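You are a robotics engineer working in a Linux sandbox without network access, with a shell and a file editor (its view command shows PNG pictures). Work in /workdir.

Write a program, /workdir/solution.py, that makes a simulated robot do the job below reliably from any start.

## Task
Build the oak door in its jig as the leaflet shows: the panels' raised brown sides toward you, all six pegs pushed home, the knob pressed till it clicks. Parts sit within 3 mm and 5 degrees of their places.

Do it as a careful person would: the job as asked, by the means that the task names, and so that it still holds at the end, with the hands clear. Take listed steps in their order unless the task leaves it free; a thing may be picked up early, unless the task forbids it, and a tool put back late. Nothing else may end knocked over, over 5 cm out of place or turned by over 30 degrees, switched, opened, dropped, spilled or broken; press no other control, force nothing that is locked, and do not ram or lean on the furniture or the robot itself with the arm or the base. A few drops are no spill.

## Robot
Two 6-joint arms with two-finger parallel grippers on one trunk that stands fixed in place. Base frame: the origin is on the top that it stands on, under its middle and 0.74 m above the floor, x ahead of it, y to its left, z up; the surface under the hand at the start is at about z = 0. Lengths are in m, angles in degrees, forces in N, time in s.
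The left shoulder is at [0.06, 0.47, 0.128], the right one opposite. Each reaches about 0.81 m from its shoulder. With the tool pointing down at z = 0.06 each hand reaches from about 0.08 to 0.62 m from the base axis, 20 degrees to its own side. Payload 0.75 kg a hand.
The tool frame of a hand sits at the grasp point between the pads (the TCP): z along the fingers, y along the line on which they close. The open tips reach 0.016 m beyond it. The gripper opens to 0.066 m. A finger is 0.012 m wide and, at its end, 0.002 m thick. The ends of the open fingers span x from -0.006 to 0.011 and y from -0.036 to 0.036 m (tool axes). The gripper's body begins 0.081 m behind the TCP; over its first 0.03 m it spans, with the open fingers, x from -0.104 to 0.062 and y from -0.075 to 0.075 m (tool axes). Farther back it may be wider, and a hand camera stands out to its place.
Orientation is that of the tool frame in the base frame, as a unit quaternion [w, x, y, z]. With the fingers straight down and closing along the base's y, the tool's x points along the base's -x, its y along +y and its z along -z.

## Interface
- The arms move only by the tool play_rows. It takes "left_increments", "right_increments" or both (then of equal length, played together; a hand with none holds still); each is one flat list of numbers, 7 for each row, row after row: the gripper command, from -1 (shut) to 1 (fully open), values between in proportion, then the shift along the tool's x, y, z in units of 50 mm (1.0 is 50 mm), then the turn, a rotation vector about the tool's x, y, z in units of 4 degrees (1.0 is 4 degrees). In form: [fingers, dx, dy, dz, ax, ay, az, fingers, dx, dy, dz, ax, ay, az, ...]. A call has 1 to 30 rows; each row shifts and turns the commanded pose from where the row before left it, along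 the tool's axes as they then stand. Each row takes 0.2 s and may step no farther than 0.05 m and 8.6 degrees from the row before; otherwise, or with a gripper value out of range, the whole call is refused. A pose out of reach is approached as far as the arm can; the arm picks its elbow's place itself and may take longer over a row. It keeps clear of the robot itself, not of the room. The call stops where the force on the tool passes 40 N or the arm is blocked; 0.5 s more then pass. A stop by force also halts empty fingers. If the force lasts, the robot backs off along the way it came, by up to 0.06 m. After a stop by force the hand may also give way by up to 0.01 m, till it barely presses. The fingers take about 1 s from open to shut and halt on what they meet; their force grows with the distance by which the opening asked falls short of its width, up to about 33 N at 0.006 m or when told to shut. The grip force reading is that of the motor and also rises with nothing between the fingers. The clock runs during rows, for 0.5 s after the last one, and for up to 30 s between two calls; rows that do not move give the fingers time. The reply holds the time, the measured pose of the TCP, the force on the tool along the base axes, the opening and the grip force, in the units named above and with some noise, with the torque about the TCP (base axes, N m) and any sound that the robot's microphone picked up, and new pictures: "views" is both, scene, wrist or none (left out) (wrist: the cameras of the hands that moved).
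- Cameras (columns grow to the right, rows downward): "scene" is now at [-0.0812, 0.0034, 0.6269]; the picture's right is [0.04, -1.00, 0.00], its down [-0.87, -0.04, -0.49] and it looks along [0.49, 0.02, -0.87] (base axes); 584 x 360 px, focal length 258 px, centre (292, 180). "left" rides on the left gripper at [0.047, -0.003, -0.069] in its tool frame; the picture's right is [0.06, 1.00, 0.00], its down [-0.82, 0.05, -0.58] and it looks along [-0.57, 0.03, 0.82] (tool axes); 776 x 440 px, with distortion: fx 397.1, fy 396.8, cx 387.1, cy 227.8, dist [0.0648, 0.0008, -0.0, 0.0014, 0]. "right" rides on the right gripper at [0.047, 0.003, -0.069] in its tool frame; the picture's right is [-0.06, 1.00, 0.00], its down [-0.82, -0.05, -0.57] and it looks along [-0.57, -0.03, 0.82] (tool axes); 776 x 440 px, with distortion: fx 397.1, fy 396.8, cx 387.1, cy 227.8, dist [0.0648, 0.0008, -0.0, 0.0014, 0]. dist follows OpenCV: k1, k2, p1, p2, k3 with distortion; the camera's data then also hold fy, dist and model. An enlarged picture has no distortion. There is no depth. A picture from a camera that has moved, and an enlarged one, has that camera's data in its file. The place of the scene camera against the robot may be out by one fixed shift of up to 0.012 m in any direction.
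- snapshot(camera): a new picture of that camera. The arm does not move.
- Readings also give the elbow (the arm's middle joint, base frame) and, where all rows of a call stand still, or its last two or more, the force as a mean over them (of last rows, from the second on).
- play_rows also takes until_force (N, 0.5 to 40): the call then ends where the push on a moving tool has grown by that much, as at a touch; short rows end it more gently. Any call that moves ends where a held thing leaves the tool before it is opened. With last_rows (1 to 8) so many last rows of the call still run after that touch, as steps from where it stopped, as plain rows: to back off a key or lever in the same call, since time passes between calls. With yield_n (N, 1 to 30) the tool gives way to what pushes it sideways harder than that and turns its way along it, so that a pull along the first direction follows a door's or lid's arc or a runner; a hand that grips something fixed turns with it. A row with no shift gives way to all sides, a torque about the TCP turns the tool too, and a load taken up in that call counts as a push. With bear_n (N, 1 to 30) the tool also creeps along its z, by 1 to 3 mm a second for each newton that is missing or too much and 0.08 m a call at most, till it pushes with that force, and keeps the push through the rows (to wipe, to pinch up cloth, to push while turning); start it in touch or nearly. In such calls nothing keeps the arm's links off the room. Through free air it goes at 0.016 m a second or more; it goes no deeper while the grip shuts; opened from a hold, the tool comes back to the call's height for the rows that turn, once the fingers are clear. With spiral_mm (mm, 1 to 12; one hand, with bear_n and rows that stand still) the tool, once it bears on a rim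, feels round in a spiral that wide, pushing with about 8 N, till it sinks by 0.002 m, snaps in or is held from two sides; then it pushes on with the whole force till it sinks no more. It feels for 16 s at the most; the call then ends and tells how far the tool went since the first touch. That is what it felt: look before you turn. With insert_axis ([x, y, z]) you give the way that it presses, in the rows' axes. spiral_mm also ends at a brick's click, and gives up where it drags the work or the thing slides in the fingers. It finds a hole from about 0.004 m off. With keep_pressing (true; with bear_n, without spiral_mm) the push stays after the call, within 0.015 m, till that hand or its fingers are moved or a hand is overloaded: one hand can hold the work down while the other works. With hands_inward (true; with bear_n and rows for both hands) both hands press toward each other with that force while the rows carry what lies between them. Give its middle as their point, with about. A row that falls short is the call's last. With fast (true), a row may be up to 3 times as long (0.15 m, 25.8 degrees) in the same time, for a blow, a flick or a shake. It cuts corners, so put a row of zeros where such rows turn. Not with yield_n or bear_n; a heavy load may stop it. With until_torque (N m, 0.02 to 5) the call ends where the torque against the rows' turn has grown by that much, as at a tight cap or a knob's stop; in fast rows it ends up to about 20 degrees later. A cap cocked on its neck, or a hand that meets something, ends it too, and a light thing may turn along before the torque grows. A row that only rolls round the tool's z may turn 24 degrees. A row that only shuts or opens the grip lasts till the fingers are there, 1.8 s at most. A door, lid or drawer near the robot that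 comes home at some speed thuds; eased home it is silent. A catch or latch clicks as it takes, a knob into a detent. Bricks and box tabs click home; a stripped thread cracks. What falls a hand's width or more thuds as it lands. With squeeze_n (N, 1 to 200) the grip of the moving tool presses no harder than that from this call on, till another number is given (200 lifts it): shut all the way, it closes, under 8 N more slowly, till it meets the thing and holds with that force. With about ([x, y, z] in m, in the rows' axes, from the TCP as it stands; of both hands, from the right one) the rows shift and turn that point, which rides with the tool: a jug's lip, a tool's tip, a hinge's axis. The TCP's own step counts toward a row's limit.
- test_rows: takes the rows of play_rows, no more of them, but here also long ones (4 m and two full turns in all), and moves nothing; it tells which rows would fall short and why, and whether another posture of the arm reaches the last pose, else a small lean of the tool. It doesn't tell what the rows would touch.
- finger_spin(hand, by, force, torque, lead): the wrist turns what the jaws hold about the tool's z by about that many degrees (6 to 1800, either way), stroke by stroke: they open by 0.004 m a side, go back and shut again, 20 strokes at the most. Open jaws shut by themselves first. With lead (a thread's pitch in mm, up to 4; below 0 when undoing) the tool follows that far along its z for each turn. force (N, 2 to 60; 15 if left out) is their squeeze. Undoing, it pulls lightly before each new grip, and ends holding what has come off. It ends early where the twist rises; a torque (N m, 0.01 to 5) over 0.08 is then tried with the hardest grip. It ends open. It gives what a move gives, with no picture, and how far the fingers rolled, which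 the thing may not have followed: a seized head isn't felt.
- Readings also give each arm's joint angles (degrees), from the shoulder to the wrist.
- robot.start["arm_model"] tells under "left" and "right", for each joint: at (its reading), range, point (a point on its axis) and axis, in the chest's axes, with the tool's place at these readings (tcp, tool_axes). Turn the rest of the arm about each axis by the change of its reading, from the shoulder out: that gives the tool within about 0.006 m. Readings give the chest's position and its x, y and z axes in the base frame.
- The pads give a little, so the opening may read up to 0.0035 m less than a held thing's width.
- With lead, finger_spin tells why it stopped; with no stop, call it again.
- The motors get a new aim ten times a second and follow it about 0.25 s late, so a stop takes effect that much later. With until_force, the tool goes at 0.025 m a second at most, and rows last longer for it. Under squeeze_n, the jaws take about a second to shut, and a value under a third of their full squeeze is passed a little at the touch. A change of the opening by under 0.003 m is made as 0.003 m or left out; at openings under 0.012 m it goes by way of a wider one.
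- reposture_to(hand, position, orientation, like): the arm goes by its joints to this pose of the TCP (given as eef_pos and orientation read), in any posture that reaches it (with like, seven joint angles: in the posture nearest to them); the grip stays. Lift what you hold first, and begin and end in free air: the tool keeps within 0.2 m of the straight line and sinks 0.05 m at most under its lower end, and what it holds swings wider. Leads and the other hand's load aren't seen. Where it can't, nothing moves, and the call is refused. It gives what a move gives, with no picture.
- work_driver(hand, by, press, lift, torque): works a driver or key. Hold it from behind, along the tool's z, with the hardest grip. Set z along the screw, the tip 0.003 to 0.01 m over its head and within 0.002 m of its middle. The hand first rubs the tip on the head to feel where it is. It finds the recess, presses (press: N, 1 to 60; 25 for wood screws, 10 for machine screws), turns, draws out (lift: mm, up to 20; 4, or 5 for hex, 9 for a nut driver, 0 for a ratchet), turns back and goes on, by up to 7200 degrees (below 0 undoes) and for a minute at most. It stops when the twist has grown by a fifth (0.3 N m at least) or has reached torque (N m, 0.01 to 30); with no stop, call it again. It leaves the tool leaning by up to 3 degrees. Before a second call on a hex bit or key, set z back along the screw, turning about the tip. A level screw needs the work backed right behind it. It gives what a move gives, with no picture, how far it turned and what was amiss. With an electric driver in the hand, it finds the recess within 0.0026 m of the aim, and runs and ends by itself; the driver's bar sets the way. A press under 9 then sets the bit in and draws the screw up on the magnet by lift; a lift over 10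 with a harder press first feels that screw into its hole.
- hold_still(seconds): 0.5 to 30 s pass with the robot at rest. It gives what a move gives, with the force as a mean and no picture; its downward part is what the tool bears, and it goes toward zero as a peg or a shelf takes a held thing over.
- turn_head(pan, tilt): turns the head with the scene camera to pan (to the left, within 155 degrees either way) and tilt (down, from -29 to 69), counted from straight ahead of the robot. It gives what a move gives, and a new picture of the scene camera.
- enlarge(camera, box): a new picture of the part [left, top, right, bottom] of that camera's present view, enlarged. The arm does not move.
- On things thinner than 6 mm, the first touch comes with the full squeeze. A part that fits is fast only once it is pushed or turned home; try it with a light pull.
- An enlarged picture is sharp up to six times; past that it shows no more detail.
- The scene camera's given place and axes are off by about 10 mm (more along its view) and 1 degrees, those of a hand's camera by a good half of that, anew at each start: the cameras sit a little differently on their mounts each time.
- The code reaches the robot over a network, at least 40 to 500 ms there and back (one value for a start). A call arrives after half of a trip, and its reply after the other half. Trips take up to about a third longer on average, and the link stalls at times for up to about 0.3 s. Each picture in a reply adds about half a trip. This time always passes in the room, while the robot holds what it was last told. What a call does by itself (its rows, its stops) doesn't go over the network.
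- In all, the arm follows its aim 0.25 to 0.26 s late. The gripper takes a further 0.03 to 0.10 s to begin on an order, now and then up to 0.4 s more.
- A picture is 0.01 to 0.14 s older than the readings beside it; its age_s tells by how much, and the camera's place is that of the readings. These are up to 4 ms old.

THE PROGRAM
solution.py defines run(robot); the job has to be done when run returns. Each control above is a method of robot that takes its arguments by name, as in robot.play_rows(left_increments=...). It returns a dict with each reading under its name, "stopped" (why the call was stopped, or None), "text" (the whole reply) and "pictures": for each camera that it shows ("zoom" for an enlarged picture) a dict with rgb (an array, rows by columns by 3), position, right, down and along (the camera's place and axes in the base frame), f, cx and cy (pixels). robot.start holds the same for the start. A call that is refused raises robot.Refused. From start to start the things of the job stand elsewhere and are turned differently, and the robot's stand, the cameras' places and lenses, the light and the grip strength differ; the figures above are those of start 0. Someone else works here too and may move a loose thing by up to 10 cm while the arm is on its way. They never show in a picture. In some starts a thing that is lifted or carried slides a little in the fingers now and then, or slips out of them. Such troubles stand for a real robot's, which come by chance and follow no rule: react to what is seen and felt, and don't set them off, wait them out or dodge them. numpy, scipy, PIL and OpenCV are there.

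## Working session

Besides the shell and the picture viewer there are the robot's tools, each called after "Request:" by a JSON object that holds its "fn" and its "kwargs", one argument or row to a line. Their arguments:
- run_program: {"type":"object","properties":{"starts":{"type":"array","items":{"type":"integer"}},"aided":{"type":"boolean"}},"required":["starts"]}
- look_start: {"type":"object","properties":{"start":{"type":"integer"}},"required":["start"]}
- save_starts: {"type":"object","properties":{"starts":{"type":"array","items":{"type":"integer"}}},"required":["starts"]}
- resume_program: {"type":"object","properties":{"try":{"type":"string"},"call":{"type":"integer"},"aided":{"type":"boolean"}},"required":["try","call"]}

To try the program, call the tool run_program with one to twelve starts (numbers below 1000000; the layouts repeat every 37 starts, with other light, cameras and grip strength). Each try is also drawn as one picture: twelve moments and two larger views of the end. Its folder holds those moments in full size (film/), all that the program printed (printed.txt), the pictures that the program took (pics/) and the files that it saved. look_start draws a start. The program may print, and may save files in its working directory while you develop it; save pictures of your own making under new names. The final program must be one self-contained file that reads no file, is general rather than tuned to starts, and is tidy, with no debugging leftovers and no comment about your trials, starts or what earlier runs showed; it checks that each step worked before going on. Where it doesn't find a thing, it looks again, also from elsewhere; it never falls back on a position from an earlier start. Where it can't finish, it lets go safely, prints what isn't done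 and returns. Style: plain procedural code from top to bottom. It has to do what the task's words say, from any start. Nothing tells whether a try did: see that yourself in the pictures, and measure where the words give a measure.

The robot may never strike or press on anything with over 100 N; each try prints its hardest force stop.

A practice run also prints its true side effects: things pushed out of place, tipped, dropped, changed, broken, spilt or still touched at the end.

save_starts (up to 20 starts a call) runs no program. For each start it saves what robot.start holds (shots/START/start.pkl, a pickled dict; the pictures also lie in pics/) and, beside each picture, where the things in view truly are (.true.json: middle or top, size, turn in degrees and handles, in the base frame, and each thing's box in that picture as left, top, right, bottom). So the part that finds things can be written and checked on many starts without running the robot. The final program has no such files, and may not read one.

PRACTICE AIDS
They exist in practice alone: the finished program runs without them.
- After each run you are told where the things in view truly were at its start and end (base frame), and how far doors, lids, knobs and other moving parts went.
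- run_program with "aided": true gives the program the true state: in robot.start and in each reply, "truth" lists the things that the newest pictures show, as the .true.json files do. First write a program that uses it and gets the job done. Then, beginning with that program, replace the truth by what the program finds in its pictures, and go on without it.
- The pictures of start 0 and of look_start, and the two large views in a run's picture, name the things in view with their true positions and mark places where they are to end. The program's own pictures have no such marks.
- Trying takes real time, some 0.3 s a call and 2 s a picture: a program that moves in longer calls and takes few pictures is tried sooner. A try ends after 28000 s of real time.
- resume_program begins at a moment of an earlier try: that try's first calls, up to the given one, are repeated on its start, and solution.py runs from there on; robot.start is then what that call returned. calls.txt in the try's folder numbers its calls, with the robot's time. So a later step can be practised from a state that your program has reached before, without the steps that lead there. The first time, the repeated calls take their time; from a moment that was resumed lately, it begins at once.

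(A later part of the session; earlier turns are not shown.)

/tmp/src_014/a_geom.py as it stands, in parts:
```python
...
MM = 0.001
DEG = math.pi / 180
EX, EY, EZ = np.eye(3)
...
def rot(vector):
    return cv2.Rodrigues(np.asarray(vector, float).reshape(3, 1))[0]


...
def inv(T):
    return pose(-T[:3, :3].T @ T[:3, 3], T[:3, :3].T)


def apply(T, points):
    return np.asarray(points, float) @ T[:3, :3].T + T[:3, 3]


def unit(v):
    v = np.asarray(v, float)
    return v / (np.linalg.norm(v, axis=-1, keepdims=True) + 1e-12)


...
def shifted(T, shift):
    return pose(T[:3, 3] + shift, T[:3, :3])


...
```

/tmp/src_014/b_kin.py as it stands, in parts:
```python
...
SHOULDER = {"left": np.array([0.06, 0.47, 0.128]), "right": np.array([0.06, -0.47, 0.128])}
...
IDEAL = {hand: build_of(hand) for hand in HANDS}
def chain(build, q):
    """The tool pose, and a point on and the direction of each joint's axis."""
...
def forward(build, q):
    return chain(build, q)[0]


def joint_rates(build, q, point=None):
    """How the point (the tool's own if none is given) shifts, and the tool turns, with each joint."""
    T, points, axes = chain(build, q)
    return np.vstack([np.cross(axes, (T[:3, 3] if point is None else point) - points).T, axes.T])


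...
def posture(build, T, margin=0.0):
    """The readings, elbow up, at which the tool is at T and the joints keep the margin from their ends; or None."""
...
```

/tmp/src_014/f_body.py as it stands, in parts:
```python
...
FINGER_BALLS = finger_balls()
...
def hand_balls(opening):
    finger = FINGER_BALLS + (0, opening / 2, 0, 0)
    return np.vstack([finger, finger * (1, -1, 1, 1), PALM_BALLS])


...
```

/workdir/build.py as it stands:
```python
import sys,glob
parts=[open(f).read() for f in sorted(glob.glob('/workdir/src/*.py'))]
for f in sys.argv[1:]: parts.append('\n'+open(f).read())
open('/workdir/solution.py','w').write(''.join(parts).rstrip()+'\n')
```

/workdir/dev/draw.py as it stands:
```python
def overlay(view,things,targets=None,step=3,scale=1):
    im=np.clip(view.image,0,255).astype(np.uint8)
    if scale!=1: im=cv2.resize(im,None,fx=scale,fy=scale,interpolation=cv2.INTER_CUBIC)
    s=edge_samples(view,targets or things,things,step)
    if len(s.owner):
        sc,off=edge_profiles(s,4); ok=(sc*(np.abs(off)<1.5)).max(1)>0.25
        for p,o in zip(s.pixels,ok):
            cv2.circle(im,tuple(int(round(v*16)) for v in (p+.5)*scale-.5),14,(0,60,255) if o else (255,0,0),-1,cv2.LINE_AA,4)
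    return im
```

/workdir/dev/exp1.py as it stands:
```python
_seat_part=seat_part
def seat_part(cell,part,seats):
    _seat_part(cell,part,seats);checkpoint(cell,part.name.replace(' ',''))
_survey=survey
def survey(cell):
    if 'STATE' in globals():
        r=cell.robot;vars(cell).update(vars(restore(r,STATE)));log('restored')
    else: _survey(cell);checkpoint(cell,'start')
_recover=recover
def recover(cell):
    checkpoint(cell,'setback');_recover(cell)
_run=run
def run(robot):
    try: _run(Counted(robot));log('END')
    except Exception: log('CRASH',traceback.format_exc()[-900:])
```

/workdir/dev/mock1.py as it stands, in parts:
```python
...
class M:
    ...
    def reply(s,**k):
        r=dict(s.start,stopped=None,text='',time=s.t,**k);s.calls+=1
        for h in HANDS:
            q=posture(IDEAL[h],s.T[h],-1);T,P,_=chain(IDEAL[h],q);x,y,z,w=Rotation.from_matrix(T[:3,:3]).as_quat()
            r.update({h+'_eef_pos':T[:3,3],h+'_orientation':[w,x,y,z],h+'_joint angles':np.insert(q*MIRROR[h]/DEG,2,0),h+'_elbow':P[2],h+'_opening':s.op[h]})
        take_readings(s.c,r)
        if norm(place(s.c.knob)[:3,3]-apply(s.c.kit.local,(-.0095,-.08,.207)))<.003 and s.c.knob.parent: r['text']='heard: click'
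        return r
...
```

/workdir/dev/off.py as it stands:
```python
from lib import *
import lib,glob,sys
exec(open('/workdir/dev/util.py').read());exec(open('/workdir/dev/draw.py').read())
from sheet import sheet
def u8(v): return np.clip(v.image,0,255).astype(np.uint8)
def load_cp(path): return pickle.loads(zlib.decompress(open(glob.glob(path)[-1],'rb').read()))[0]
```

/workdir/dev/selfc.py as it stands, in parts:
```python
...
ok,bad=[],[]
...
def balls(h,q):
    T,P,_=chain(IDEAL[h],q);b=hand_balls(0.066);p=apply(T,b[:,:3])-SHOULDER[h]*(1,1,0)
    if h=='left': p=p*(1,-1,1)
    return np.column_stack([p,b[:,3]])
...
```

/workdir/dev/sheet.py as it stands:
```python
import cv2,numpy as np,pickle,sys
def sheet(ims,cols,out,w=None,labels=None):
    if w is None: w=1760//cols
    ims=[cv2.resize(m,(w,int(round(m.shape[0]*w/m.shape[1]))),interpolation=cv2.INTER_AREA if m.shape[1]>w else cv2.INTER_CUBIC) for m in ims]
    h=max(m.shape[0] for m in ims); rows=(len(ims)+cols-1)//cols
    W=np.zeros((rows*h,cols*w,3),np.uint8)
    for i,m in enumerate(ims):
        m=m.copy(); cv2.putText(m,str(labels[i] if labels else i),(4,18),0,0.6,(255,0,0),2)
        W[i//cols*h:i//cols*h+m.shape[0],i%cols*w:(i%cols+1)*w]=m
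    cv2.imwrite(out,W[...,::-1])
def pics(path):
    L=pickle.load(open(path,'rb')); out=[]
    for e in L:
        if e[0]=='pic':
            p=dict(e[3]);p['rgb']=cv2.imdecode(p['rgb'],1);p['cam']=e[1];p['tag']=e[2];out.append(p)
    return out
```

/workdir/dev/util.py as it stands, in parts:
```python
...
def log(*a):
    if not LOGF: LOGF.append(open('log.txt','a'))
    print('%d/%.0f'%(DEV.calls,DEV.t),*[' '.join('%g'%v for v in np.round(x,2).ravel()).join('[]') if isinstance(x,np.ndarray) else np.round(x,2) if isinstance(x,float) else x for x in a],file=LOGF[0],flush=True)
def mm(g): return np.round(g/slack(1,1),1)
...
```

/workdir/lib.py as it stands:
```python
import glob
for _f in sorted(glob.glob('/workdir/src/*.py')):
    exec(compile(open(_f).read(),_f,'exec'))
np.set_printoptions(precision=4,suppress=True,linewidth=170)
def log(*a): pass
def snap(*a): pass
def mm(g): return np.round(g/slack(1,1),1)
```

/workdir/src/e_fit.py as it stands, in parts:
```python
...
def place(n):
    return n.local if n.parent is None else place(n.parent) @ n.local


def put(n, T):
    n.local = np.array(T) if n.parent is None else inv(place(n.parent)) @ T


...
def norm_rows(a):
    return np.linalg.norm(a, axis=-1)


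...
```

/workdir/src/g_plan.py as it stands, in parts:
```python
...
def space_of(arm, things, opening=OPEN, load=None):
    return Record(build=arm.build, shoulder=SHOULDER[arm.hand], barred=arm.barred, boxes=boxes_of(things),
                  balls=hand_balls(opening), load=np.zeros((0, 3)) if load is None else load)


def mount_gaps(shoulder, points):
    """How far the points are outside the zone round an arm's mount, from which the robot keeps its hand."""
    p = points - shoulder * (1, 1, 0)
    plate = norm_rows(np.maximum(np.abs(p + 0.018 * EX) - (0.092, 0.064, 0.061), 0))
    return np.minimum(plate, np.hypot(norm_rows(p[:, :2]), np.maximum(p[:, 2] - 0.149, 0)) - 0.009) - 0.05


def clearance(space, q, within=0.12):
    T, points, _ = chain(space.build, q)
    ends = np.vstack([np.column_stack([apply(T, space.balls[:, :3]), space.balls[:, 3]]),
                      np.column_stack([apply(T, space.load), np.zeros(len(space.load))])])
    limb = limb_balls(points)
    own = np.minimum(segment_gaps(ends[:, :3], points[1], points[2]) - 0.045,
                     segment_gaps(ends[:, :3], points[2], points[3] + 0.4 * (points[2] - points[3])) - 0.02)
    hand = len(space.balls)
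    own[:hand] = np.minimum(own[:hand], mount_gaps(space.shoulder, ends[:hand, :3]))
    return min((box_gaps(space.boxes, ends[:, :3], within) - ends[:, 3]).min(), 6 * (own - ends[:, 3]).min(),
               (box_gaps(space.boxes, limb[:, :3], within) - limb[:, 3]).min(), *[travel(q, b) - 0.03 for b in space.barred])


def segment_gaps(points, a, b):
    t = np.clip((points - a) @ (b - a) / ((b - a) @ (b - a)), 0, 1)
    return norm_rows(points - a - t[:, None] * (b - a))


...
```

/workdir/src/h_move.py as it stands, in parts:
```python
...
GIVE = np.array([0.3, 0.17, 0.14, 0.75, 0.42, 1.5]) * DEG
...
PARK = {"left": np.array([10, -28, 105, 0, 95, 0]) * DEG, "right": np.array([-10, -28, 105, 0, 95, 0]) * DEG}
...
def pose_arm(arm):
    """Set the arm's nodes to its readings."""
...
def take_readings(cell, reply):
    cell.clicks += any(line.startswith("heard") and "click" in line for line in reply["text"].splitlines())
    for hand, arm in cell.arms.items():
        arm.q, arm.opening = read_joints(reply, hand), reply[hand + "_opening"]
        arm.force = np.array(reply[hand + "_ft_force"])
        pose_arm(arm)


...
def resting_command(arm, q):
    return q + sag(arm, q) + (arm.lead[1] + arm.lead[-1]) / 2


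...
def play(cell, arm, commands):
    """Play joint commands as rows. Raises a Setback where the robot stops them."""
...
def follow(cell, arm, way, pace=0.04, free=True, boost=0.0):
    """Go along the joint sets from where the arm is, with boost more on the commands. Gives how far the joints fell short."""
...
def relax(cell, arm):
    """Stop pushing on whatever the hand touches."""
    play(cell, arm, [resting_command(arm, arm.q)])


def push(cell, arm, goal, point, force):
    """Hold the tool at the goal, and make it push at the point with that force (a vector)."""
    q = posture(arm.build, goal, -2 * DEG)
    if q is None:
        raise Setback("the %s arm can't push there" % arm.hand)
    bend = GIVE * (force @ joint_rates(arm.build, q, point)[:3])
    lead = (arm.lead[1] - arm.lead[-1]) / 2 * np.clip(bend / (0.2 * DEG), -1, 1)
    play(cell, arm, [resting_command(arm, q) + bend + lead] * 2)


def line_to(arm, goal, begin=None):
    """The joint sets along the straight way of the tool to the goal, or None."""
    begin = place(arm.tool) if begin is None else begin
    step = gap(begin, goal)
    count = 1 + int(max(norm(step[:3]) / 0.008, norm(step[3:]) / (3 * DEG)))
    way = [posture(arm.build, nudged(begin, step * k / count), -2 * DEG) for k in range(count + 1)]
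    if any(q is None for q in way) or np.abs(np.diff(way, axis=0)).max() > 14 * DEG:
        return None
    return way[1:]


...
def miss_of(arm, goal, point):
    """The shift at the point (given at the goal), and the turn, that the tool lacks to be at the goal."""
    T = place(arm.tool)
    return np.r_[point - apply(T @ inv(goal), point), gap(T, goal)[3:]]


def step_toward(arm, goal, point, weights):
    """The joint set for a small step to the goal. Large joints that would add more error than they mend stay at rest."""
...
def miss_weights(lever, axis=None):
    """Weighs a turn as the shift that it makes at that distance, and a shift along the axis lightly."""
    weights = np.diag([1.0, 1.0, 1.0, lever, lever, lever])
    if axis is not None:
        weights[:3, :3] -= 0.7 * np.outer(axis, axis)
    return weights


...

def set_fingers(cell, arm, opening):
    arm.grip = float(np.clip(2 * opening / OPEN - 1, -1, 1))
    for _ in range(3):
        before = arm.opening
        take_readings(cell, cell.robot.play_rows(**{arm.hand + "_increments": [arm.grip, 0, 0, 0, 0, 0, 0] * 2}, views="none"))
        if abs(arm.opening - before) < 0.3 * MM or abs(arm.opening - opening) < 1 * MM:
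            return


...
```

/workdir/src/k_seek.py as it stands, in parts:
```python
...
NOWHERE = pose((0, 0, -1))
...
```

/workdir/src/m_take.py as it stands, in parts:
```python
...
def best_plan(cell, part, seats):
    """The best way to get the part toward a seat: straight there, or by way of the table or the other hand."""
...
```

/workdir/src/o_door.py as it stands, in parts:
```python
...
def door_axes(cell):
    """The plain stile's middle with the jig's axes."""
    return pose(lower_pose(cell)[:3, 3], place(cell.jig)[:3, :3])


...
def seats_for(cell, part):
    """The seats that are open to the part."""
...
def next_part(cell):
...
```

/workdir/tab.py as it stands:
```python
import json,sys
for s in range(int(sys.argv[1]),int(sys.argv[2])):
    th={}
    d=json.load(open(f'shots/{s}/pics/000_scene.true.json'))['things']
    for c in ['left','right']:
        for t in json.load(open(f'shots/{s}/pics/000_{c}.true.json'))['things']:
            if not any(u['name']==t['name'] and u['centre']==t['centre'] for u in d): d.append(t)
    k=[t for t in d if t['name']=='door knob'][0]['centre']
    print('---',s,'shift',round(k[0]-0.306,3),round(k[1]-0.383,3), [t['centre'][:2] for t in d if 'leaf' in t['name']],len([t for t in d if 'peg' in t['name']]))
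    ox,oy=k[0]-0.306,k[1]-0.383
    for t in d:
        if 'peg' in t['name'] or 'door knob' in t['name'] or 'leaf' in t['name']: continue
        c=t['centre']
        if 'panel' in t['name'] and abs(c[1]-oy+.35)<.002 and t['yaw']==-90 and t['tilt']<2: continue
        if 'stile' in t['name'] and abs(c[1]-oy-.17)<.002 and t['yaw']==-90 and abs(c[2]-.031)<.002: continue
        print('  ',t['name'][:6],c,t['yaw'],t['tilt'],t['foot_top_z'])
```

```bash
cd /workdir; cat runs/017_start24/log.txt 2>/dev/null| tail -3; ./py 100 - <<'E'
from off import *
import re
R=pickle.load(open('runs/017_start24/tests.pkl','rb'))
print(len(R));print(R[0][4][:500])
for y,angle,roll,Ts,r in R:
    m=re.search(r'row (\d+): ([^;\)\n]*)',r)
    k=int(m.group(1))-9 if m else None
    g=[(mount_gaps(SHOULDER['left'],apply(T,hand_balls(0.026)[:,:3]))-hand_balls(0.026)[:,3]) for T in Ts]
    qs=[posture(IDEAL['left'],T,0) for T in Ts]
    km=next((i for i,x in enumerate(g) if x.min()<0),None);kj=next((i for i,q in enumerate(qs) if q is None),None)
    f=lambda k:None if k is None else round(270-4.5*k)
    print(y,angle,roll,'cam%+.0f'%Ts[0][0,0],'true',f(k),'mount',f(km),'joint',f(kj),(m.group(2)[:28] if m else ''),'' if k is None or k<0 else '%.0f/%.0f'%(g[k][:len(FINGER_BALLS)*2].min()/MM+50,g[k][len(FINGER_BALLS)*2:].min()/MM+50))
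E
```

```text
123
left hand would fall short: row 29 (row 29: the arm would meet the robot's body; short by 0.004 m and 0.0 degrees; no clear posture reaches the last pose from here; it does with the tool turned by [-10.0, 9.0, -6.0] degrees about the base axes)
0.38 15 -45 cam-1 true 180 mount 216 joint None the arm would meet the robot 30/24
0.38 15 -45 cam+1 true 194 mount 230 joint None the arm would meet the robot 33/37
0.38 15 -15 cam-1 true 180 mount 198 joint None the arm would meet the robot 30/47
0.38 15 0 cam-1 true None mount 198 joint None  
0.38 15 0 cam+1 true 184 mount 202 joint None the arm would meet the robot 29/73
0.38 15 30 cam-1 true None mount 198 joint None  
0.38 15 30 cam+1 true None mount 198 joint None  
0.38 -1 -45 cam-1 true 198 mount 248 joint 180 the arm would meet the robot 29/15
0.38 -1 -45 cam+1 true 248 mount 270 joint 189 the arm would meet the robot 68/28
0.38 -1 -15 cam-1 true 198 mount 230 joint None the arm would meet the robot 35/37
0.38 -1 0 cam-1 true 189 mount 216 joint None the arm would meet the robot 29/45
0.38 -1 0 cam+1 true 198 mount 216 joint None the arm would meet the robot 30/56
0.38 -1 30 cam-1 true None mount 202 joint None  
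0.38 -1 30 cam+1 true 180 mount 207 joint None the arm would meet the robot 25/78
0.38 -17 -45 cam-1 true 256 mount 270 joint 243 the arm would meet the robot 65/32
0.38 -17 -45 cam+1 true 274 mount 270 joint 252 the arm would meet the robot 
0.38 -17 -15 cam-1 true 216 mount 266 joint 216 the arm would meet the robot 33/21
0.38 -17 0 cam-1 true 212 mount 256 joint None the arm would meet the robot 34/31
0.38 -17 0 cam+1 true 220 mount 270 joint None the arm would meet the robot 31/41
0.38 -17 30 cam-1 true 184 mount 216 joint None the arm would meet the robot 25/52
0.38 -17 30 cam+1 true 194 mount 230 joint None the arm would meet the robot 25/61
0.38 -41 30 cam-1 true 220 mount 270 joint None the arm would meet the robot 26/29
0.38 -41 30 cam+1 true 270 mount 270 joint None the arm would meet the robot 53/13
0.42 15 -45 cam-1 true 180 mount 216 joint None the arm would meet the robot 30/24
0.42 15 -45 cam+1 true 184 mount 230 joint None the arm would meet the robot 24/31
0.42 15 -15 cam-1 true 180 mount 198 joint None the arm would meet the robot 30/47
0.42 15 -15 cam+1 true 189 mount 202 joint None the arm would meet the robot 33/38
0.42 15 0 cam-1 true None mount 198 joint None  
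0.42 15 0 cam+1 true 184 mount 202 joint None the arm would meet the robot 29/47
0.42 15 30 cam-1 true 180 mount 198 joint None the arm would meet the robot 30/48
0.42 15 30 cam+1 true 180 mount 202 joint None the arm would meet the robot 26/71
0.42 -1 -45 cam-1 true 198 mount 248 joint None the arm would meet the robot 29/15
0.42 -1 -45 cam+1 true 234 mount 270 joint None the arm would meet the robot 54/24
0.42 -1 -15 cam-1 true 202 mount 230 joint None the arm would meet the robot 39/37
0.42 -1 -15 cam+1 true 212 mount 238 joint None the arm would meet the robot 38/22
0.42 -1 0 cam-1 true 194 mount 225 joint None the arm would meet the robot 33/39
0.42 -1 0 cam+1 true 198 mount 230 joint None the arm would meet the robot 30/24
0.42 -1 30 cam-1 true 184 mount 230 joint None the arm would meet the robot 27/36
0.42 -1 30 cam+1 true 194 mount 216 joint None the arm would meet the robot 29/62
0.42 -17 -45 cam-1 true 256 mount 270 joint 216 the arm would meet the robot 65/32
0.42 -17 -45 cam+1 true 274 mount 270 joint 225 the arm would meet the robot 
0.42 -17 -15 cam-1 true 216 mount 266 joint 220 the arm would meet the robot 33/20
0.42 -17 -15 cam+1 true 270 mount 270 joint 230 the arm would meet the robot 74/34
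0.42 -17 0 cam-1 true 216 mount 266 joint 198 the arm would meet the robot 38/22
0.42 -17 0 cam+1 true 256 mount 270 joint 207 the arm would meet the robot 64/38
0.42 -17 30 cam-1 true 198 mount 266 joint None the arm would meet the robot 28/20
0.42 -17 30 cam+1 true 225 mount 270 joint None the arm would meet the robot 40/36
0.42 -41 30 cam-1 true 270 mount 270 joint None the arm would meet the robot 58/21
0.42 -41 30 cam+1 true 274 mount 270 joint 238 the arm would meet the robot 
0.465 15 -45 cam-1 true 180 mount 216 joint None the arm would meet the robot 30/24
0.465 15 -45 cam+1 true 180 mount 207 joint None the arm would meet the robot 19/42
0.465 15 -15 cam-1 true 180 mount 198 joint None the arm would meet the robot 30/47
0.465 15 -15 cam+1 true 180 mount 202 joint None the arm would meet the robot 24/35
0.465 15 0 cam-1 true 180 mount 198 joint None the arm would meet the robot 30/50
0.465 15 30 cam-1 true 180 mount 202 joint None the arm would meet the robot 30/38
0.465 15 30 cam+1 true 184 mount 207 joint None the arm would meet the robot 26/55
0.465 -1 -45 cam-1 true 216 mount 248 joint None the arm would meet the robot 47/23
0.465 -1 -45 cam+1 true 202 mount 270 joint None the arm would meet the robot 23/30
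0.465 -1 -15 cam-1 true 198 mount 230 joint None the arm would meet the robot 35/36
0.465 -1 -15 cam+1 true 207 mount 234 joint None the arm would meet the robot 34/20
0.465 -1 0 cam-1 true 194 mount 225 joint None the arm would meet the robot 33/39
0.465 -1 30 cam-1 true 189 mount 238 joint None the arm would meet the robot 22/28
0.465 -1 30 cam+1 true 194 mount 248 joint None the arm would meet the robot 15/36
0.465 -17 -45 cam-1 true 256 mount 270 joint None the arm would meet the robot 65/32
0.465 -17 -45 cam+1 true 274 mount 270 joint None the arm would meet the robot 
0.465 -17 -15 cam-1 true 216 mount 266 joint 207 the arm would meet the robot 33/20
0.465 -17 -15 cam+1 true 266 mount 270 joint 216 the arm would meet the robot 70/33
0.465 -17 0 cam-1 true 216 mount 266 joint 216 the arm would meet the robot 38/22
0.465 -17 30 cam-1 true 238 mount 270 joint None the arm would meet the robot 50/23
0.465 -17 30 cam+1 true 256 mount 270 joint None the arm would meet the robot 57/21
0.51 15 -45 cam-1 true 180 mount 198 joint None the arm would meet the robot 30/43
0.51 15 -45 cam+1 true 184 mount 202 joint None the arm would meet the robot 30/69
0.51 15 -15 cam-1 true 180 mount 198 joint None the arm would meet the robot 30/47
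0.51 15 -15 cam+1 true 184 mount 202 joint None the arm would meet the robot 30/63
0.51 15 0 cam-1 true None mount 198 joint None  
0.51 15 30 cam-1 true 180 mount 202 joint None the arm would meet the robot 30/38
0.51 15 30 cam+1 true 184 mount 207 joint None the arm would meet the robot 26/37
0.51 -1 -45 cam-1 true 189 mount 234 joint None the arm would meet the robot 31/31
0.51 -1 -45 cam+1 true 194 mount 216 joint None the arm would meet the robot 29/57
0.51 -1 -15 cam-1 true 189 mount 230 joint None the arm would meet the robot 30/36
0.51 -1 -15 cam+1 true 198 mount 220 joint None the arm would meet the robot 30/42
0.51 -1 0 cam-1 true 194 mount 225 joint None the arm would meet the robot 33/39
0.51 -1 0 cam+1 true 198 mount 234 joint None the arm would meet the robot 30/18
0.51 -1 30 cam-1 true 198 mount 238 joint None the arm would meet the robot 30/28
0.51 -1 30 cam+1 true 220 mount 252 joint None the arm would meet the robot 42/32
0.51 -17 -45 cam-1 true 220 mount 270 joint None the arm would meet the robot 44/16
0.51 -17 -45 cam+1 true 270 mount 270 joint None the arm would meet the robot 79/32
0.51 -17 -15 cam-1 true 207 mount 266 joint None the arm would meet the robot 31/20
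0.51 -17 -15 cam+1 true 243 mount 270 joint None the arm would meet the robot 52/34
0.51 -17 0 cam-1 true 212 mount 266 joint 202 the arm would meet the robot 34/22
0.51 -17 0 cam+1 true 261 mount 270 joint 212 the arm would meet the robot 68/38
0.51 -17 30 cam-1 true 243 mount 270 joint 220 the arm would meet the robot 54/26
0.51 -17 30 cam+1 true 270 mount 270 joint 230 the arm would meet the robot 70/22
0.51 -41 -45 cam-1 true 270 mount 270 joint None the arm would meet the robot 57/21
0.51 -41 -45 cam+1 true 274 mount 270 joint None the arm would meet the robot 
0.55 15 -45 cam-1 true None mount 198 joint None  
0.55 15 -45 cam+1 true None mount 198 joint None  
0.55 15 -15 cam-1 true 180 mount 198 joint None the arm would meet the robot 30/59
0.55 15 -15 cam+1 true 184 mount 202 joint None the arm would meet the robot 30/80
0.55 15 0 cam-1 true 180 mount 198 joint None the arm would meet the robot 30/52
0.55 15 0 cam+1 true 184 mount 202 joint None the arm would meet the robot 29/66
0.55 15 30 cam-1 true 180 mount 202 joint None the arm would meet the robot 30/38
0.55 15 30 cam+1 true 184 mount 207 joint None the arm would meet the robot 26/32
0.55 -1 -45 cam-1 true None mount 202 joint None  
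0.55 -1 -45 cam+1 true 180 mount 207 joint None the arm would meet the robot 25/81
0.55 -1 -15 cam-1 true 189 mount 207 joint None the arm would meet the robot 31/49
0.55 -1 -15 cam+1 true 198 mount 216 joint None the arm would meet the robot 32/71
0.55 -1 0 cam-1 true 198 mount 220 joint None the arm would meet the robot 38/42
0.55 -1 0 cam+1 true 202 mount 216 joint None the arm would meet the robot 34/50
0.55 -1 30 cam-1 true 198 mount 238 joint None the arm would meet the robot 30/28
0.55 -1 30 cam+1 true 230 mount 252 joint 180 the arm would meet the robot 51/40
0.55 -17 -45 cam-1 true 184 mount 212 joint None the arm would meet the robot 25/52
0.55 -17 -45 cam+1 true 194 mount 225 joint None the arm would meet the robot 25/62
0.55 -17 -15 cam-1 true 207 mount 252 joint None the arm would meet the robot 35/34
0.55 -17 -15 cam+1 true 216 mount 270 joint None the arm would meet the robot 32/45
0.55 -17 0 cam-1 true 216 mount 261 joint None the arm would meet the robot 38/26
0.55 -17 0 cam+1 true 225 mount 270 joint None the arm would meet the robot 35/39
0.55 -17 30 cam-1 true 248 mount 270 joint 238 the arm would meet the robot 59/30
0.55 -17 30 cam+1 true 270 mount 270 joint 243 the arm would meet the robot 70/22
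0.55 -41 -45 cam-1 true 220 mount 270 joint None the arm would meet the robot 28/26
0.55 -41 -45 cam+1 true 270 mount 270 joint None the arm would meet the robot 54/13
0.55 -41 -15 cam-1 true 261 mount 270 joint 230 the arm would meet the robot 50/22
0.55 -41 -15 cam+1 true 270 mount 270 joint 248 the arm would meet the robot 47/-5
```

```bash
cd /workdir; cat dev/selfc.py | head -40; grep -h HEARD runs/016*/log.txt | sed 's/^[0-9/]* *//' | sort | uniq -c
```

```text
from off import *
import re
from scipy.optimize import differential_evolution
R=pickle.load(open('runs/015_start24/tests.pkl','rb'))
ok,bad=[],[]
for h,way,r in R:
    m=re.search(r'fall short: row ([\d, ]+)',r['text']);ks=[int(k)-1 for k in m.group(1).split(',')] if m else []
    if ks: bad.append((h,way[ks[0]]));ok+=[(h,q) for q in way[max(0,ks[0]-3):ks[0]]]
    else: ok+=[(h,way[-1]),(h,way[-6])]
bad+=[('left',np.array(q)*DEG) for q in ([-93,3,147,42,80,75],[-58.5,14,142,51,80,104],[-94,4,146,34,87,84])]
def balls(h,q):
    T,P,_=chain(IDEAL[h],q);b=hand_balls(0.066);p=apply(T,b[:,:3])-SHOULDER[h]*(1,1,0)
    if h=='left': p=p*(1,-1,1)
    return np.column_stack([p,b[:,3]])
O=np.array([balls(*s) for s in ok]);B=np.array([balls(*s) for s in bad]);nf=2*len(FINGER_BALLS)
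groups={'fing':range(nf),'palm':range(nf,nf+12),'wrist':range(nf+12,nf+15),'motor':range(nf+15,nf+18),'cam':range(nf+18,nf+20)}
if __name__=='__main__':
  def d(X,idx,H): 
    X=X[:,list(idx)];r=np.hypot(X[...,0],X[...,1]);return (np.hypot(r,np.maximum(X[...,2]-H,0))-X[...,3]).min(1)/MM
  for g,idx in groups.items(): print(g,'ok lowest',np.round(np.sort(d(O,idx,0.12))[[0,1,2,4,8,16,32]]))
  D=np.column_stack([d(B,idx,0.12) for idx in groups.values()])
  for k in np.argsort(-D[:,1:].min(1))[:16]:
    i=nf+np.argmin(np.hypot(B[k,nf:,0],B[k,nf:,1])-B[k,nf:,3]);print(k,np.round(D[k]),np.round(bad[k][1]/DEG),np.round(B[k,i]/MM))
  print(np.round(np.sort(D[:,1:].min(1))))
      1 HEARD heard: snap
      1 HEARD heard: thud
```

```bash
cd /workdir; ./py 200 - <<'E'
from selfc import *
def gaps(h,q):
    T,points,_=chain(IDEAL[h],q);b=hand_balls(0.066);p=apply(T,b[:,:3])
    g=mount_gaps(SHOULDER[h],p)+0.05-b[:,3]
    own=np.minimum(segment_gaps(p, points[1], points[2]) - 0.045,segment_gaps(p, points[2], points[3] + 0.4 * (points[2] - points[3])) - 0.02)-b[:,3]
    return g[:nf].min()/MM,g[nf:].min()/MM,own.min()/MM
Gb=np.array([gaps(*s) for s in bad]);Go=np.array([gaps(*s) for s in ok])
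for mf,mp in ((50,50),(36,46),(36,42),(36,38),(33,36)):
    free=lambda G:(G[:,0]>mf)&(G[:,1]>mp)&(G[:,2]>0)
    print(mf,mp,'missed',free(Gb).sum(),len(Gb),'false',(~free(Go)).sum(),len(Go))
m=(Gb[:,0]>36)&(Gb[:,1]>38)&(Gb[:,2]>0)
for k in np.flatnonzero(m): print(np.round(Gb[k]),bad[k][0],np.round(bad[k][1]/DEG))
E
```

```text
50 50 missed 1 68 false 182 1465
36 46 missed 5 68 false 83 1465
36 42 missed 5 68 false 70 1465
36 38 missed 6 68 false 61 1465
33 36 missed 19 68 false 46 1465
[278. 187.  62.] left [ -65.   38.  127. -117.   81.  144.]
[38. 47. 18.] left [ 75. -44. 148.   9.  92. -39.]
[57. 40.  9.] left [-46. -39. 161.  55.  61. 148.]
[50. 82. 17.] left [-54. -19. 142.  18. 108. -79.]
[48. 52. 56.] left [-93.   3. 147.  42.  80.  75.]
[45. 51. 47.] left [-94.   4. 146.  34.  87.  84.]
```

```bash
cd /workdir; python3 - <<'E'
p='src/g_plan.py';s=open(p).read()
s=s.replace('''Record(build=arm.build, shoulder=SHOULDER[arm.hand], barred''','''Record(build=arm.build, hand=arm.hand, barred''')
s=s.replace('''(0.092, 0.064, 0.061), 0))
    return np.minimum(plate, np.hypot(norm_rows(p[:, :2]), np.maximum(p[:, 2] - 0.149, 0)) - 0.009) - 0.05
''','''(0.092, 0.076, 0.061), 0))
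    return np.minimum(plate, np.hypot(norm_rows(p[:, :2]), np.maximum(p[:, 2] - 0.149, 0)) - 0.015) - 0.037
''')
s=s.replace('''    hand = len(space.balls)
    own[:hand] = np.minimum(own[:hand], mount_gaps(space.shoulder, ends[:hand, :3]))
''','''    hand = len(space.balls)
    own[:hand] = np.minimum(own[:hand], mount_gaps(SHOULDER[space.hand], apply(forward(IDEAL[space.hand], q), space.balls[:, :3])))
''')
open(p,'w').write(s)
E
python3 build.py dev/util.py dev/exp1.py; ls runs/016_start14/cp_* runs/016_start24/cp_* | xargs -n1 basename | tr '\n' ' '; python3 tab.py 0 37 | cut -c1-60 | head -40; cat dev/off.py
```

```text
cp_knobstile_416.bin cp_panel1_303.bin cp_panel2_349.bin cp_peg1_485.bin cp_peg2_526.bin cp_peg3_563.bin cp_peg4_643.bin cp_peg5_690.bin cp_peg6_731.bin cp_plainstile_96.bin cp_rail1_131.bin cp_rail2_173.bin cp_rail3_251.bin cp_setback_192.bin cp_setback_787.bin cp_start_54.bin cp_knobstile_381.bin cp_panel1_292.bin cp_panel2_342.bin cp_peg1_418.bin cp_peg2_457.bin cp_peg3_498.bin cp_plainstile_105.bin cp_rail1_161.bin cp_rail2_203.bin cp_rail3_245.bin cp_setback_567.bin cp_setback_579.bin cp_setback_588.bin cp_setback_597.bin cp_setback_606.bin cp_setback_615.bin cp_start_62.bin --- 0 shift 0.0 0.0 [[0.624, -0.08]] 6
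   end ra [0.17, -0.065, 0.01] 146.0 90 [0.0, 0.019]
   double [0.274, -0.241, 0.032] 90.0 94 [0.001, 0.063]
   end ra [0.469, -0.301, 0.01] -161.0 90 [0.0, 0.019]
--- 1 shift 0.05 0.0 [[0.671, -0.081]] 6
   end ra [0.531, -0.484, 0.01] -37.0 90 [0.0, 0.019]
   double [0.397, -0.425, 0.026] 90.0 87 [-0.002, 0.054]
   end ra [0.194, 0.02, 0.01] -20.0 90 [0.0, 0.019]
--- 2 shift 0.05 0.05 [[0.663, -0.006]] 6
   double [0.205, -0.299, 0.029] -105.0 74 [-0.008, 0.065]
   end ra [0.197, -0.019, 0.01] -2.0 90 [0.0, 0.019]
--- 3 shift 0.0 0.0 [[0.624, -0.08]] 6
   plain  [0.4, 0.176, 0.031] -90.0 0 [0.008, 0.053]
   end ra [0.079, -0.259, 0.01] -23.0 90 [0.0, 0.019]
   double [0.417, -0.236, 0.012] -118.0 87 [-0.001, 0.026]
   end ra [0.434, -0.072, 0.01] 139.0 90 [0.0, 0.019]
--- 4 shift 0.05 -0.05 [[0.677, -0.134]] 6
   end ra [0.234, -0.559, 0.01] -134.0 90 [0.0, 0.019]
   double [0.338, -0.394, 0.095] -90.0 10 [0.005, 0.186]
   end ra [0.477, -0.164, 0.01] -33.0 90 [0.0, 0.019]
--- 5 shift 0.05 -0.15 [[0.661, -0.158]] 6
   end ra [0.501, -0.378, 0.01] -135.0 90 [0.0, 0.019]
   double [0.301, -0.348, 0.033] 21.0 102 [-0.006, 0.071]
   end ra [0.142, -0.652, 0.01] 23.0 90 [0.0, 0.019]
--- 6 shift 0.0 0.0 [[0.61, -0.128]] 6
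   end ra [0.235, -0.213, 0.032] -178.0 83 [-0.004, 0.067]
   double [0.082, -0.198, 0.01] -21.0 90 [0.0, 0.019]
   end ra [0.077, -0.316, 0.017] 58.0 90 [0.0, 0.034]
--- 7 shift 0.0 0.0 [[0.624, -0.08]] 6
   plain  [0.154, 0.107, 0.023] -83.0 0 [0.0, 0.045]
   end ra [0.47, -0.162, 0.01] -23.0 90 [0.0, 0.019]
   double [0.393, -0.202, 0.01] -30.0 90 [0.0, 0.019]
   end ra [0.538, -0.32, 0.011] 105.0 89 [0.0, 0.023]
--- 8 shift 0.05 0.15 [] 6
   plain  [0.185, 0.291, 0.023] -90.0 0 [0.0, 0.045]
   end ra [0.265, -0.136, 0.044] 111.0 90 [0.034, 0.053]
   double [0.141, -0.292, 0.01] 14.0 90 [0.0, 0.019]
   end ra [0.12, -0.098, 0.01] -9.0 90 [0.0, 0.019]
--- 9 shift 0.05 0.15 [] 6
   plain  [0.409, 0.398, 0.023] 92.0 0 [0.0, 0.045]
from lib import *
import lib,glob,sys
exec(open('/workdir/dev/util.py').read());exec(open('/workdir/dev/draw.py').read())
from sheet import sheet
def u8(v): return np.clip(v.image,0,255).astype(np.uint8)
def load_cp(path): return pickle.loads(zlib.decompress(open(glob.glob(path)[-1],'rb').read()))[0]
```

```bash
cd /workdir; python3 tab.py 0 37 | grep -e '^---' | awk '{print $4,$5}' | sort | uniq -c | tr '\n' ';'; nproc; cat > dev/pegplan.py <<'E'
from off import *
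from multiprocessing import Pool
lib.log=lambda *a:None
def job(a):
    run,dx,dy=a
    cell=load_cp('runs/016_start14/cp_knobstile*');other=load_cp('runs/016_start%d/cp_start*'%run)
    sh=np.array([0.3+dx,-0.02+dy,0])-cell.kit.local[:3,3];sh[2]=0
    cell.kit.local=shifted(cell.kit.local,sh)
    for t in cell.parts+[cell.leaflet]:
        if t.parent is None: t.local=shifted(t.local,sh)
    for h,arm in cell.arms.items(): arm.build=other.arms[h].build;arm.q=PARK[h];pose_arm(arm)
    out=[]
    for k in range(7):
        part=next_part(cell);t=time.time()
        plan=best_plan(cell,part,seats_for(cell,part))
        if plan is None: out.append('NONE');part.done=True;put(part,NOWHERE);continue
        tag=''
        if plan.put.seat.name=='table':
            put(part,plan.put.pose);plan=best_plan(cell,part,seats_for(cell,part));tag='T'
        P=plan.put.pose;T=P@plan.grip.pose;D=inv(door_axes(cell))@P
        out.append('%s%s%s%+d:%.0f%s(%.1f)'%(tag,plan.arm.hand[0],'lo' if D[2,3]<0.1 else 'up',round(D[1,3]/0.157),math.degrees(math.asin(T[0,2])),'' if T[0,0]>0 else 'b',plan.merit))
        put(part,P);part.done=True
    return a,out
if __name__=='__main__':
    with Pool(4) as p:
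        for a,o in p.imap(job,[(r,dx,dy) for k,(dx,dy) in enumerate([(dx,dy) for dx in (0,0.05) for dy in (-0.15,-0.1,-0.05,0,0.05,0.1,0.15)]) for r in ([14,16,18,24,3,19][k%6],)]): print(a,*o,flush=True)
E
./py 570 dev/pegplan.py
```

```text
      3 0.0 -0.1;      8 0.0 0.0;      2 0.0 0.05;      4 0.05 -0.05;      4 0.05 -0.15;      2 0.05 0.0;      5 0.05 0.05;      1 0.05 0.1;      8 0.05 0.15;2
(14, 0, -0.15) rlo+0:41b(4.0) lup+1:17(3.0) llo+1:57b(4.4) rlo-1:33(3.9) lup+0:59b(3.2) rup-1:25(2.4) lup-1:43b(2.8)
(16, 0, -0.1) llo+1:33(4.0) lup+1:17(3.0) llo+0:49(4.2) rlo-1:33(3.7) lup+0:59b(3.2) lup-1:35(2.6) lup-1:43b(2.6)
(18, 0, -0.05) llo+0:41b(4.0) lup+1:17(3.0) llo+1:65b(4.4) lup+0:59b(3.2) lup-1:43(3.0) Trlo-1:33(4.0) Tlup-1:43(3.2)
(24, 0, 0) llo+0:41b(4.0) lup+1:17(3.0) llo+1:57b(4.3) llo-1:34(3.8) lup+0:17(2.8) NONE lup-1:25b(1.5)
(3, 0, 0.05) llo+0:41b(4.0) lup+1:17(3.0) llo+1:65b(4.2) llo-1:42(3.7) NONE NONE lup-1:9(2.9)
(19, 0, 0.1) llo-1:33(4.0) lup+1:17(2.8) llo+0:33(3.8) NONE NONE NONE lup-1:9b(2.9)
(14, 0, 0.15) llo-1:41b(3.5) lup+1:17(2.8) Tllo+0:49b(3.9) NONE NONE Tllo+1:32(3.9) lup-1:9b(3.2)
(16, 0.05, -0.15) rlo+0:41b(4.0) lup+1:25(3.0) llo+1:65b(4.4) rlo-1:33(3.8) lup+0:51(3.2) rup-1:17(2.1) lup-1:43(2.8)
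(18, 0.05, -0.1) llo+1:33(4.0) lup+1:17(3.0) llo+0:50(4.1) rlo-1:33(3.8) lup+0:59b(3.2) Trup-1:17(2.9) lup-1:43(2.8)
(24, 0.05, -0.05) llo+0:41b(4.0) lup+1:17(3.0) llo+1:65b(4.4) rlo-1:33(3.3) lup+0:65b(3.0) lup-1:35(2.7) lup-1:43b(1.8)
(3, 0.05, 0) llo+0:41b(4.0) lup+1:17(3.0) llo+1:57b(4.4) llo-1:50(3.5) lup+0:17(2.9) lup-1:35(2.4) Trup-1:25(3.2)
(19, 0.05, 0.05) llo+0:41b(4.0) lup+1:17(3.0) llo+1:57b(4.1) llo-1:34(3.7) lup+0:17(2.6) Trup-1:17(2.9) lup-1:17b(2.9)
(14, 0.05, 0.1) llo+0:41b(4.0) lup+1:17(3.0) llo+1:33(3.9) lup+0:17(2.8) Trlo-1:33(4.0) Trup-1:17(2.9) lup-1:9b(3.1)
(16, 0.05, 0.15) llo-1:33(3.9) lup+1:17(2.8) Tllo+0:49b(3.9) Tllo+1:32(3.9) Tlup+0:17(2.9) lup-1:17(2.5) lup-1:9b(3.2)
```

```bash
cd /workdir; python3 - <<'E'
import re
def sub(p,a,b):
    s=open(p).read();assert s.count(a)==1,(p,a,s.count(a));open(p,'w').write(s.replace(a,b))
def between(p,a,b,new):
    s=open(p).read();i=s.index(a);j=s.index(b,i) if b else len(s);open(p,'w').write(s[:i]+new+s[j:])
sub('src/h_move.py','''any(line.startswith("heard") and "click" in line for line in reply["text"].splitlines())''',
 '''any(line.startswith("heard") and ("click" in line or "snap" in line) for line in reply["text"].splitlines())''')
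between('src/h_move.py','def push(','def line_to','')
sub('src/h_move.py','def set_fingers(','''def feed(cell, arm, goal, point, axis, most):
    """Step the tool along the axis to the goal, at which the point is given. Held up, it pushes with up to most, or till a click."""
    force, clicks = 0, cell.clicks
    for _ in range(40):
        left = miss_of(arm, goal, point)[:3] @ axis
        if left < 1 * MM or force > most or cell.clicks > clicks:
            break
        back = -axis * max(0, left - (1 if force else 4) * MM)
        q = step_toward(arm, shifted(goal, back), point + back, miss_weights(0.04, axis))
        if force:
            play(cell, arm, [resting_command(arm, q) + GIVE * (force * axis @ joint_rates(arm.build, q, point + back)[:3])] * 2)
        else:
            follow(cell, arm, [q], 0.006, False)
        log(" feed", force, mm(miss_of(arm, goal, point)), "F", arm.force)
        if left - miss_of(arm, goal, point)[:3] @ axis < min(left / 2, (2 if force else 1.2) * MM):
            force += 3 if force < 12 else 4
    relax(cell, arm)


def circle(cell, arm, axis, radius):
    """Move the tool slowly in a widening spiral across the axis, and back to the middle."""
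    T, across = place(arm.tool), unit(np.cross(axis, EZ))
    way = [posture(arm.build, shifted(T, rot(axis * k * 40 * DEG) @ across * radius * k / 22), -2 * DEG) for k in [*range(4, 23), 0]]
    follow(cell, arm, [q for q in way if q is not None], 0.0012, False)


def set_fingers(''')
E
grep -n "def wrist_view" -A14 src/i_see.py; grep -n "^def look(" -A32 src/i_see.py;  grep -n "^def head_look(" -A22 src/i_see.py; grep -h -A1 -e "PLAN knob" runs/016*/log.txt | cut -c1-200; grep -h -e "in hole" -e "lined up" runs/016_start14/log.txt | tail -8 | cut -c1-200
```

```text
9:def wrist_view(cell, arm, towards=None, zoom=1.0):
10-    """An undistorted picture from the hand, enlarged round a point if one is given."""
11-    size = np.array(cell.robot.start["pictures"][arm.hand]["rgb"].shape[1::-1])
12-    picture = enlarged(cell, arm.hand, place(arm.camera), size, towards, zoom)
13-    q = posture(IDEAL[arm.hand], camera_pose(picture) @ inv(arm.given_mount), -1.0)
14-    if q is not None and travel(q, arm.q) < 0.01:
15-        arm.q = q
16-        pose_arm(arm)
17-    return view_of(picture, arm.camera, robot_of(cell) + cell.frame)
18-
19-
20-def head_view(cell, towards=None, zoom=1.0):
21-    size = np.array(cell.robot.start["pictures"]["scene"]["rgb"].shape[1::-1])
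22-    return view_of(enlarged(cell, "scene", place(cell.head), size, towards, zoom), cell.head, robot_of(cell) + cell.frame)
23-
147:def look(cell, arm):
148-    view = wrist_view(cell, arm)
149-    sight_fixtures(cell, arm, view)
150-    return view
151-
152-
153-def head_look(cell, towards, zoom):
154-    """An enlarged head picture, set right on the fixtures and seated parts that it shows."""
155-    view = head_view(cell, towards, zoom)
156-    view.camera = node(place(cell.head))
157-    if fit([view], anchors_of(cell), scene_of(cell), [(view.camera, slack(0.5, 0.06))], (5, 4), 7).overall < 0.4:
158-        view.camera = node(place(cell.head))
159-    return view
160-
161-
162-def look_postures(arm, space, targets, ranges, steepest, count, room, seed=0):
163-    """Random joint sets at which the camera looks at one of the targets from the clear."""
164-    random, found = np.random.default_rng(seed), []
165-    for _ in range(count * 60):
166-        target = targets[random.integers(len(targets))]
167-        along = unit(random.normal(size=3) * 0.6 - EZ)
168-        if along[2] > -math.cos(steepest):
169-            continue
170-        C = frame(target - along * random.uniform(*ranges), random.normal(size=3), along) @ pose(rotation=rot(EX * -8 * DEG))
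171-        q = posture(arm.build, C @ inv(arm.camera.local), 7 * DEG)
172-        if q is not None and clearance(space, q) > room:
173-            found.append(q)
174-            if len(found) == count:
175-                break
176-    return found
177-
178-
179-def calibrate(cell, arm):
153:def head_look(cell, towards, zoom):
154-    """An enlarged head picture, set right on the fixtures and seated parts that it shows."""
155-    view = head_view(cell, towards, zoom)
156-    view.camera = node(place(cell.head))
157-    if fit([view], anchors_of(cell), scene_of(cell), [(view.camera, slack(0.5, 0.06))], (5, 4), 7).overall < 0.4:
158-        view.camera = node(place(cell.head))
159-    return view
160-
161-
162-def look_postures(arm, space, targets, ranges, steepest, count, room, seed=0):
163-    """Random joint sets at which the camera looks at one of the targets from the clear."""
164-    random, found = np.random.default_rng(seed), []
165-    for _ in range(count * 60):
166-        target = targets[random.integers(len(targets))]
167-        along = unit(random.normal(size=3) * 0.6 - EZ)
168-        if along[2] > -math.cos(steepest):
169-            continue
170-        C = frame(target - along * random.uniform(*ranges), random.normal(size=3), along) @ pose(rotation=rot(EX * -8 * DEG))
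171-        q = posture(arm.build, C @ inv(arm.camera.local), 7 * DEG)
172-        if q is not None and clearance(space, q) > room:
173-            found.append(q)
174-            if len(found) == count:
175-                break
350/646 PLAN knob stile left table False 2.46 grip 0 [0 0 5] tool z [-0.4 -0.3 -0.87]
353/658   fit knob stile 1.0 1.0 126 [0 0 0.3 0.2 0.2 -0] sd [0.9 2.5 0.6 0.9 2.3 0.1]
--
373/694 PLAN knob stile right top False 3.25 grip 0 [0 0 5] tool z [-0.02 0.5 -0.87]
376/703   fit knob stile 1.0 1.0 77 [-0.1 -0.1 0.3 -0.2 0 0.1] sd [0.8 2.4 0.4 0.3 2.2 0.1]
--
733/1291 PLAN knob left hole False 2.7 grip 1 [-17.8 0 0] tool z [0.68 -0.73 0]
735/1298   fit knob 0.62 0.46 81 [0.3 -0.3 0.2 0 -0.5 -1.1] sd [0.3 0.4 0.7 0 1.8 1.2]
--
384/831 PLAN knob stile left top False 3.24 grip 0 [0 0 5] tool z [-0 -0.5 -0.87]
386/837   fit knob stile 1.0 1.0 115 [0.4 -0 -0 -0.2 0.1 0] sd [0.9 2.5 0.6 0.8 2.3 0.1]
--
372/703 PLAN knob stile left top False 3.24 grip 0 [0 0 5] tool z [0 -0 -1]
374/709   fit knob stile 1.0 1.0 104 [0.6 0 0.2 0.2 0.1 0.1] sd [0.9 2.5 0.5 0.8 2.3 0.1]
--
343/723 PLAN knob stile left top False 3.25 grip 0 [0 0 5] tool z [-0 -0.5 -0.87]
345/730   fit knob stile 1.0 1.0 106 [-0 0 0.5 0.4 0.3 -0] sd [0.9 2.5 0.6 0.8 2.3 0.1]
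--
389/728 PLAN knob stile left top False 3.25 grip 0 [0 0 5] tool z [0 -0.5 -0.87]
391/734   fit knob stile 1.0 1.0 152 [0.3 0 0.4 0.3 0.5 0.1] sd [0.1 2.5 0.6 0.7 0.2 0.1]
726/1273  in hole [12.1 0 1.6 -0.2 -0.5 0.4] lean [0 0 0 0 0 0]
753/1335  lined up [-0.5 -0.7 0.9 -0.2 0.2 0.3]
759/1342  in hole [-10.8 -1.6 0.7 0.3 0.1 -0.3] lean [9.5 0.9 0.5 -0.1 0.4 -0.7]
764/1347  in hole [-12.2 0 2.4 -0.2 -0.2 0.2] lean [11.1 1.2 1.4 -0.2 1.8 -0.5]
769/1352  in hole [-10.8 1.2 5.3 -0.2 -2.5 -1.3] lean [9.8 0.5 1.2 -0.2 2.7 -0]
774/1359  lined up [-0.1 -0.3 2.2 -0.1 0.1 0]
780/1367  in hole [-9.1 -1.9 -0.4 0.3 -1.3 -0.1] lean [5.1 0.4 0.5 -0.1 0.9 -0.1]
785/1371  in hole [1.1 1.1 2.6 -0.7 1.1 -2.8] lean [6.8 0.2 -0.1 -0 0.1 0.3]
```

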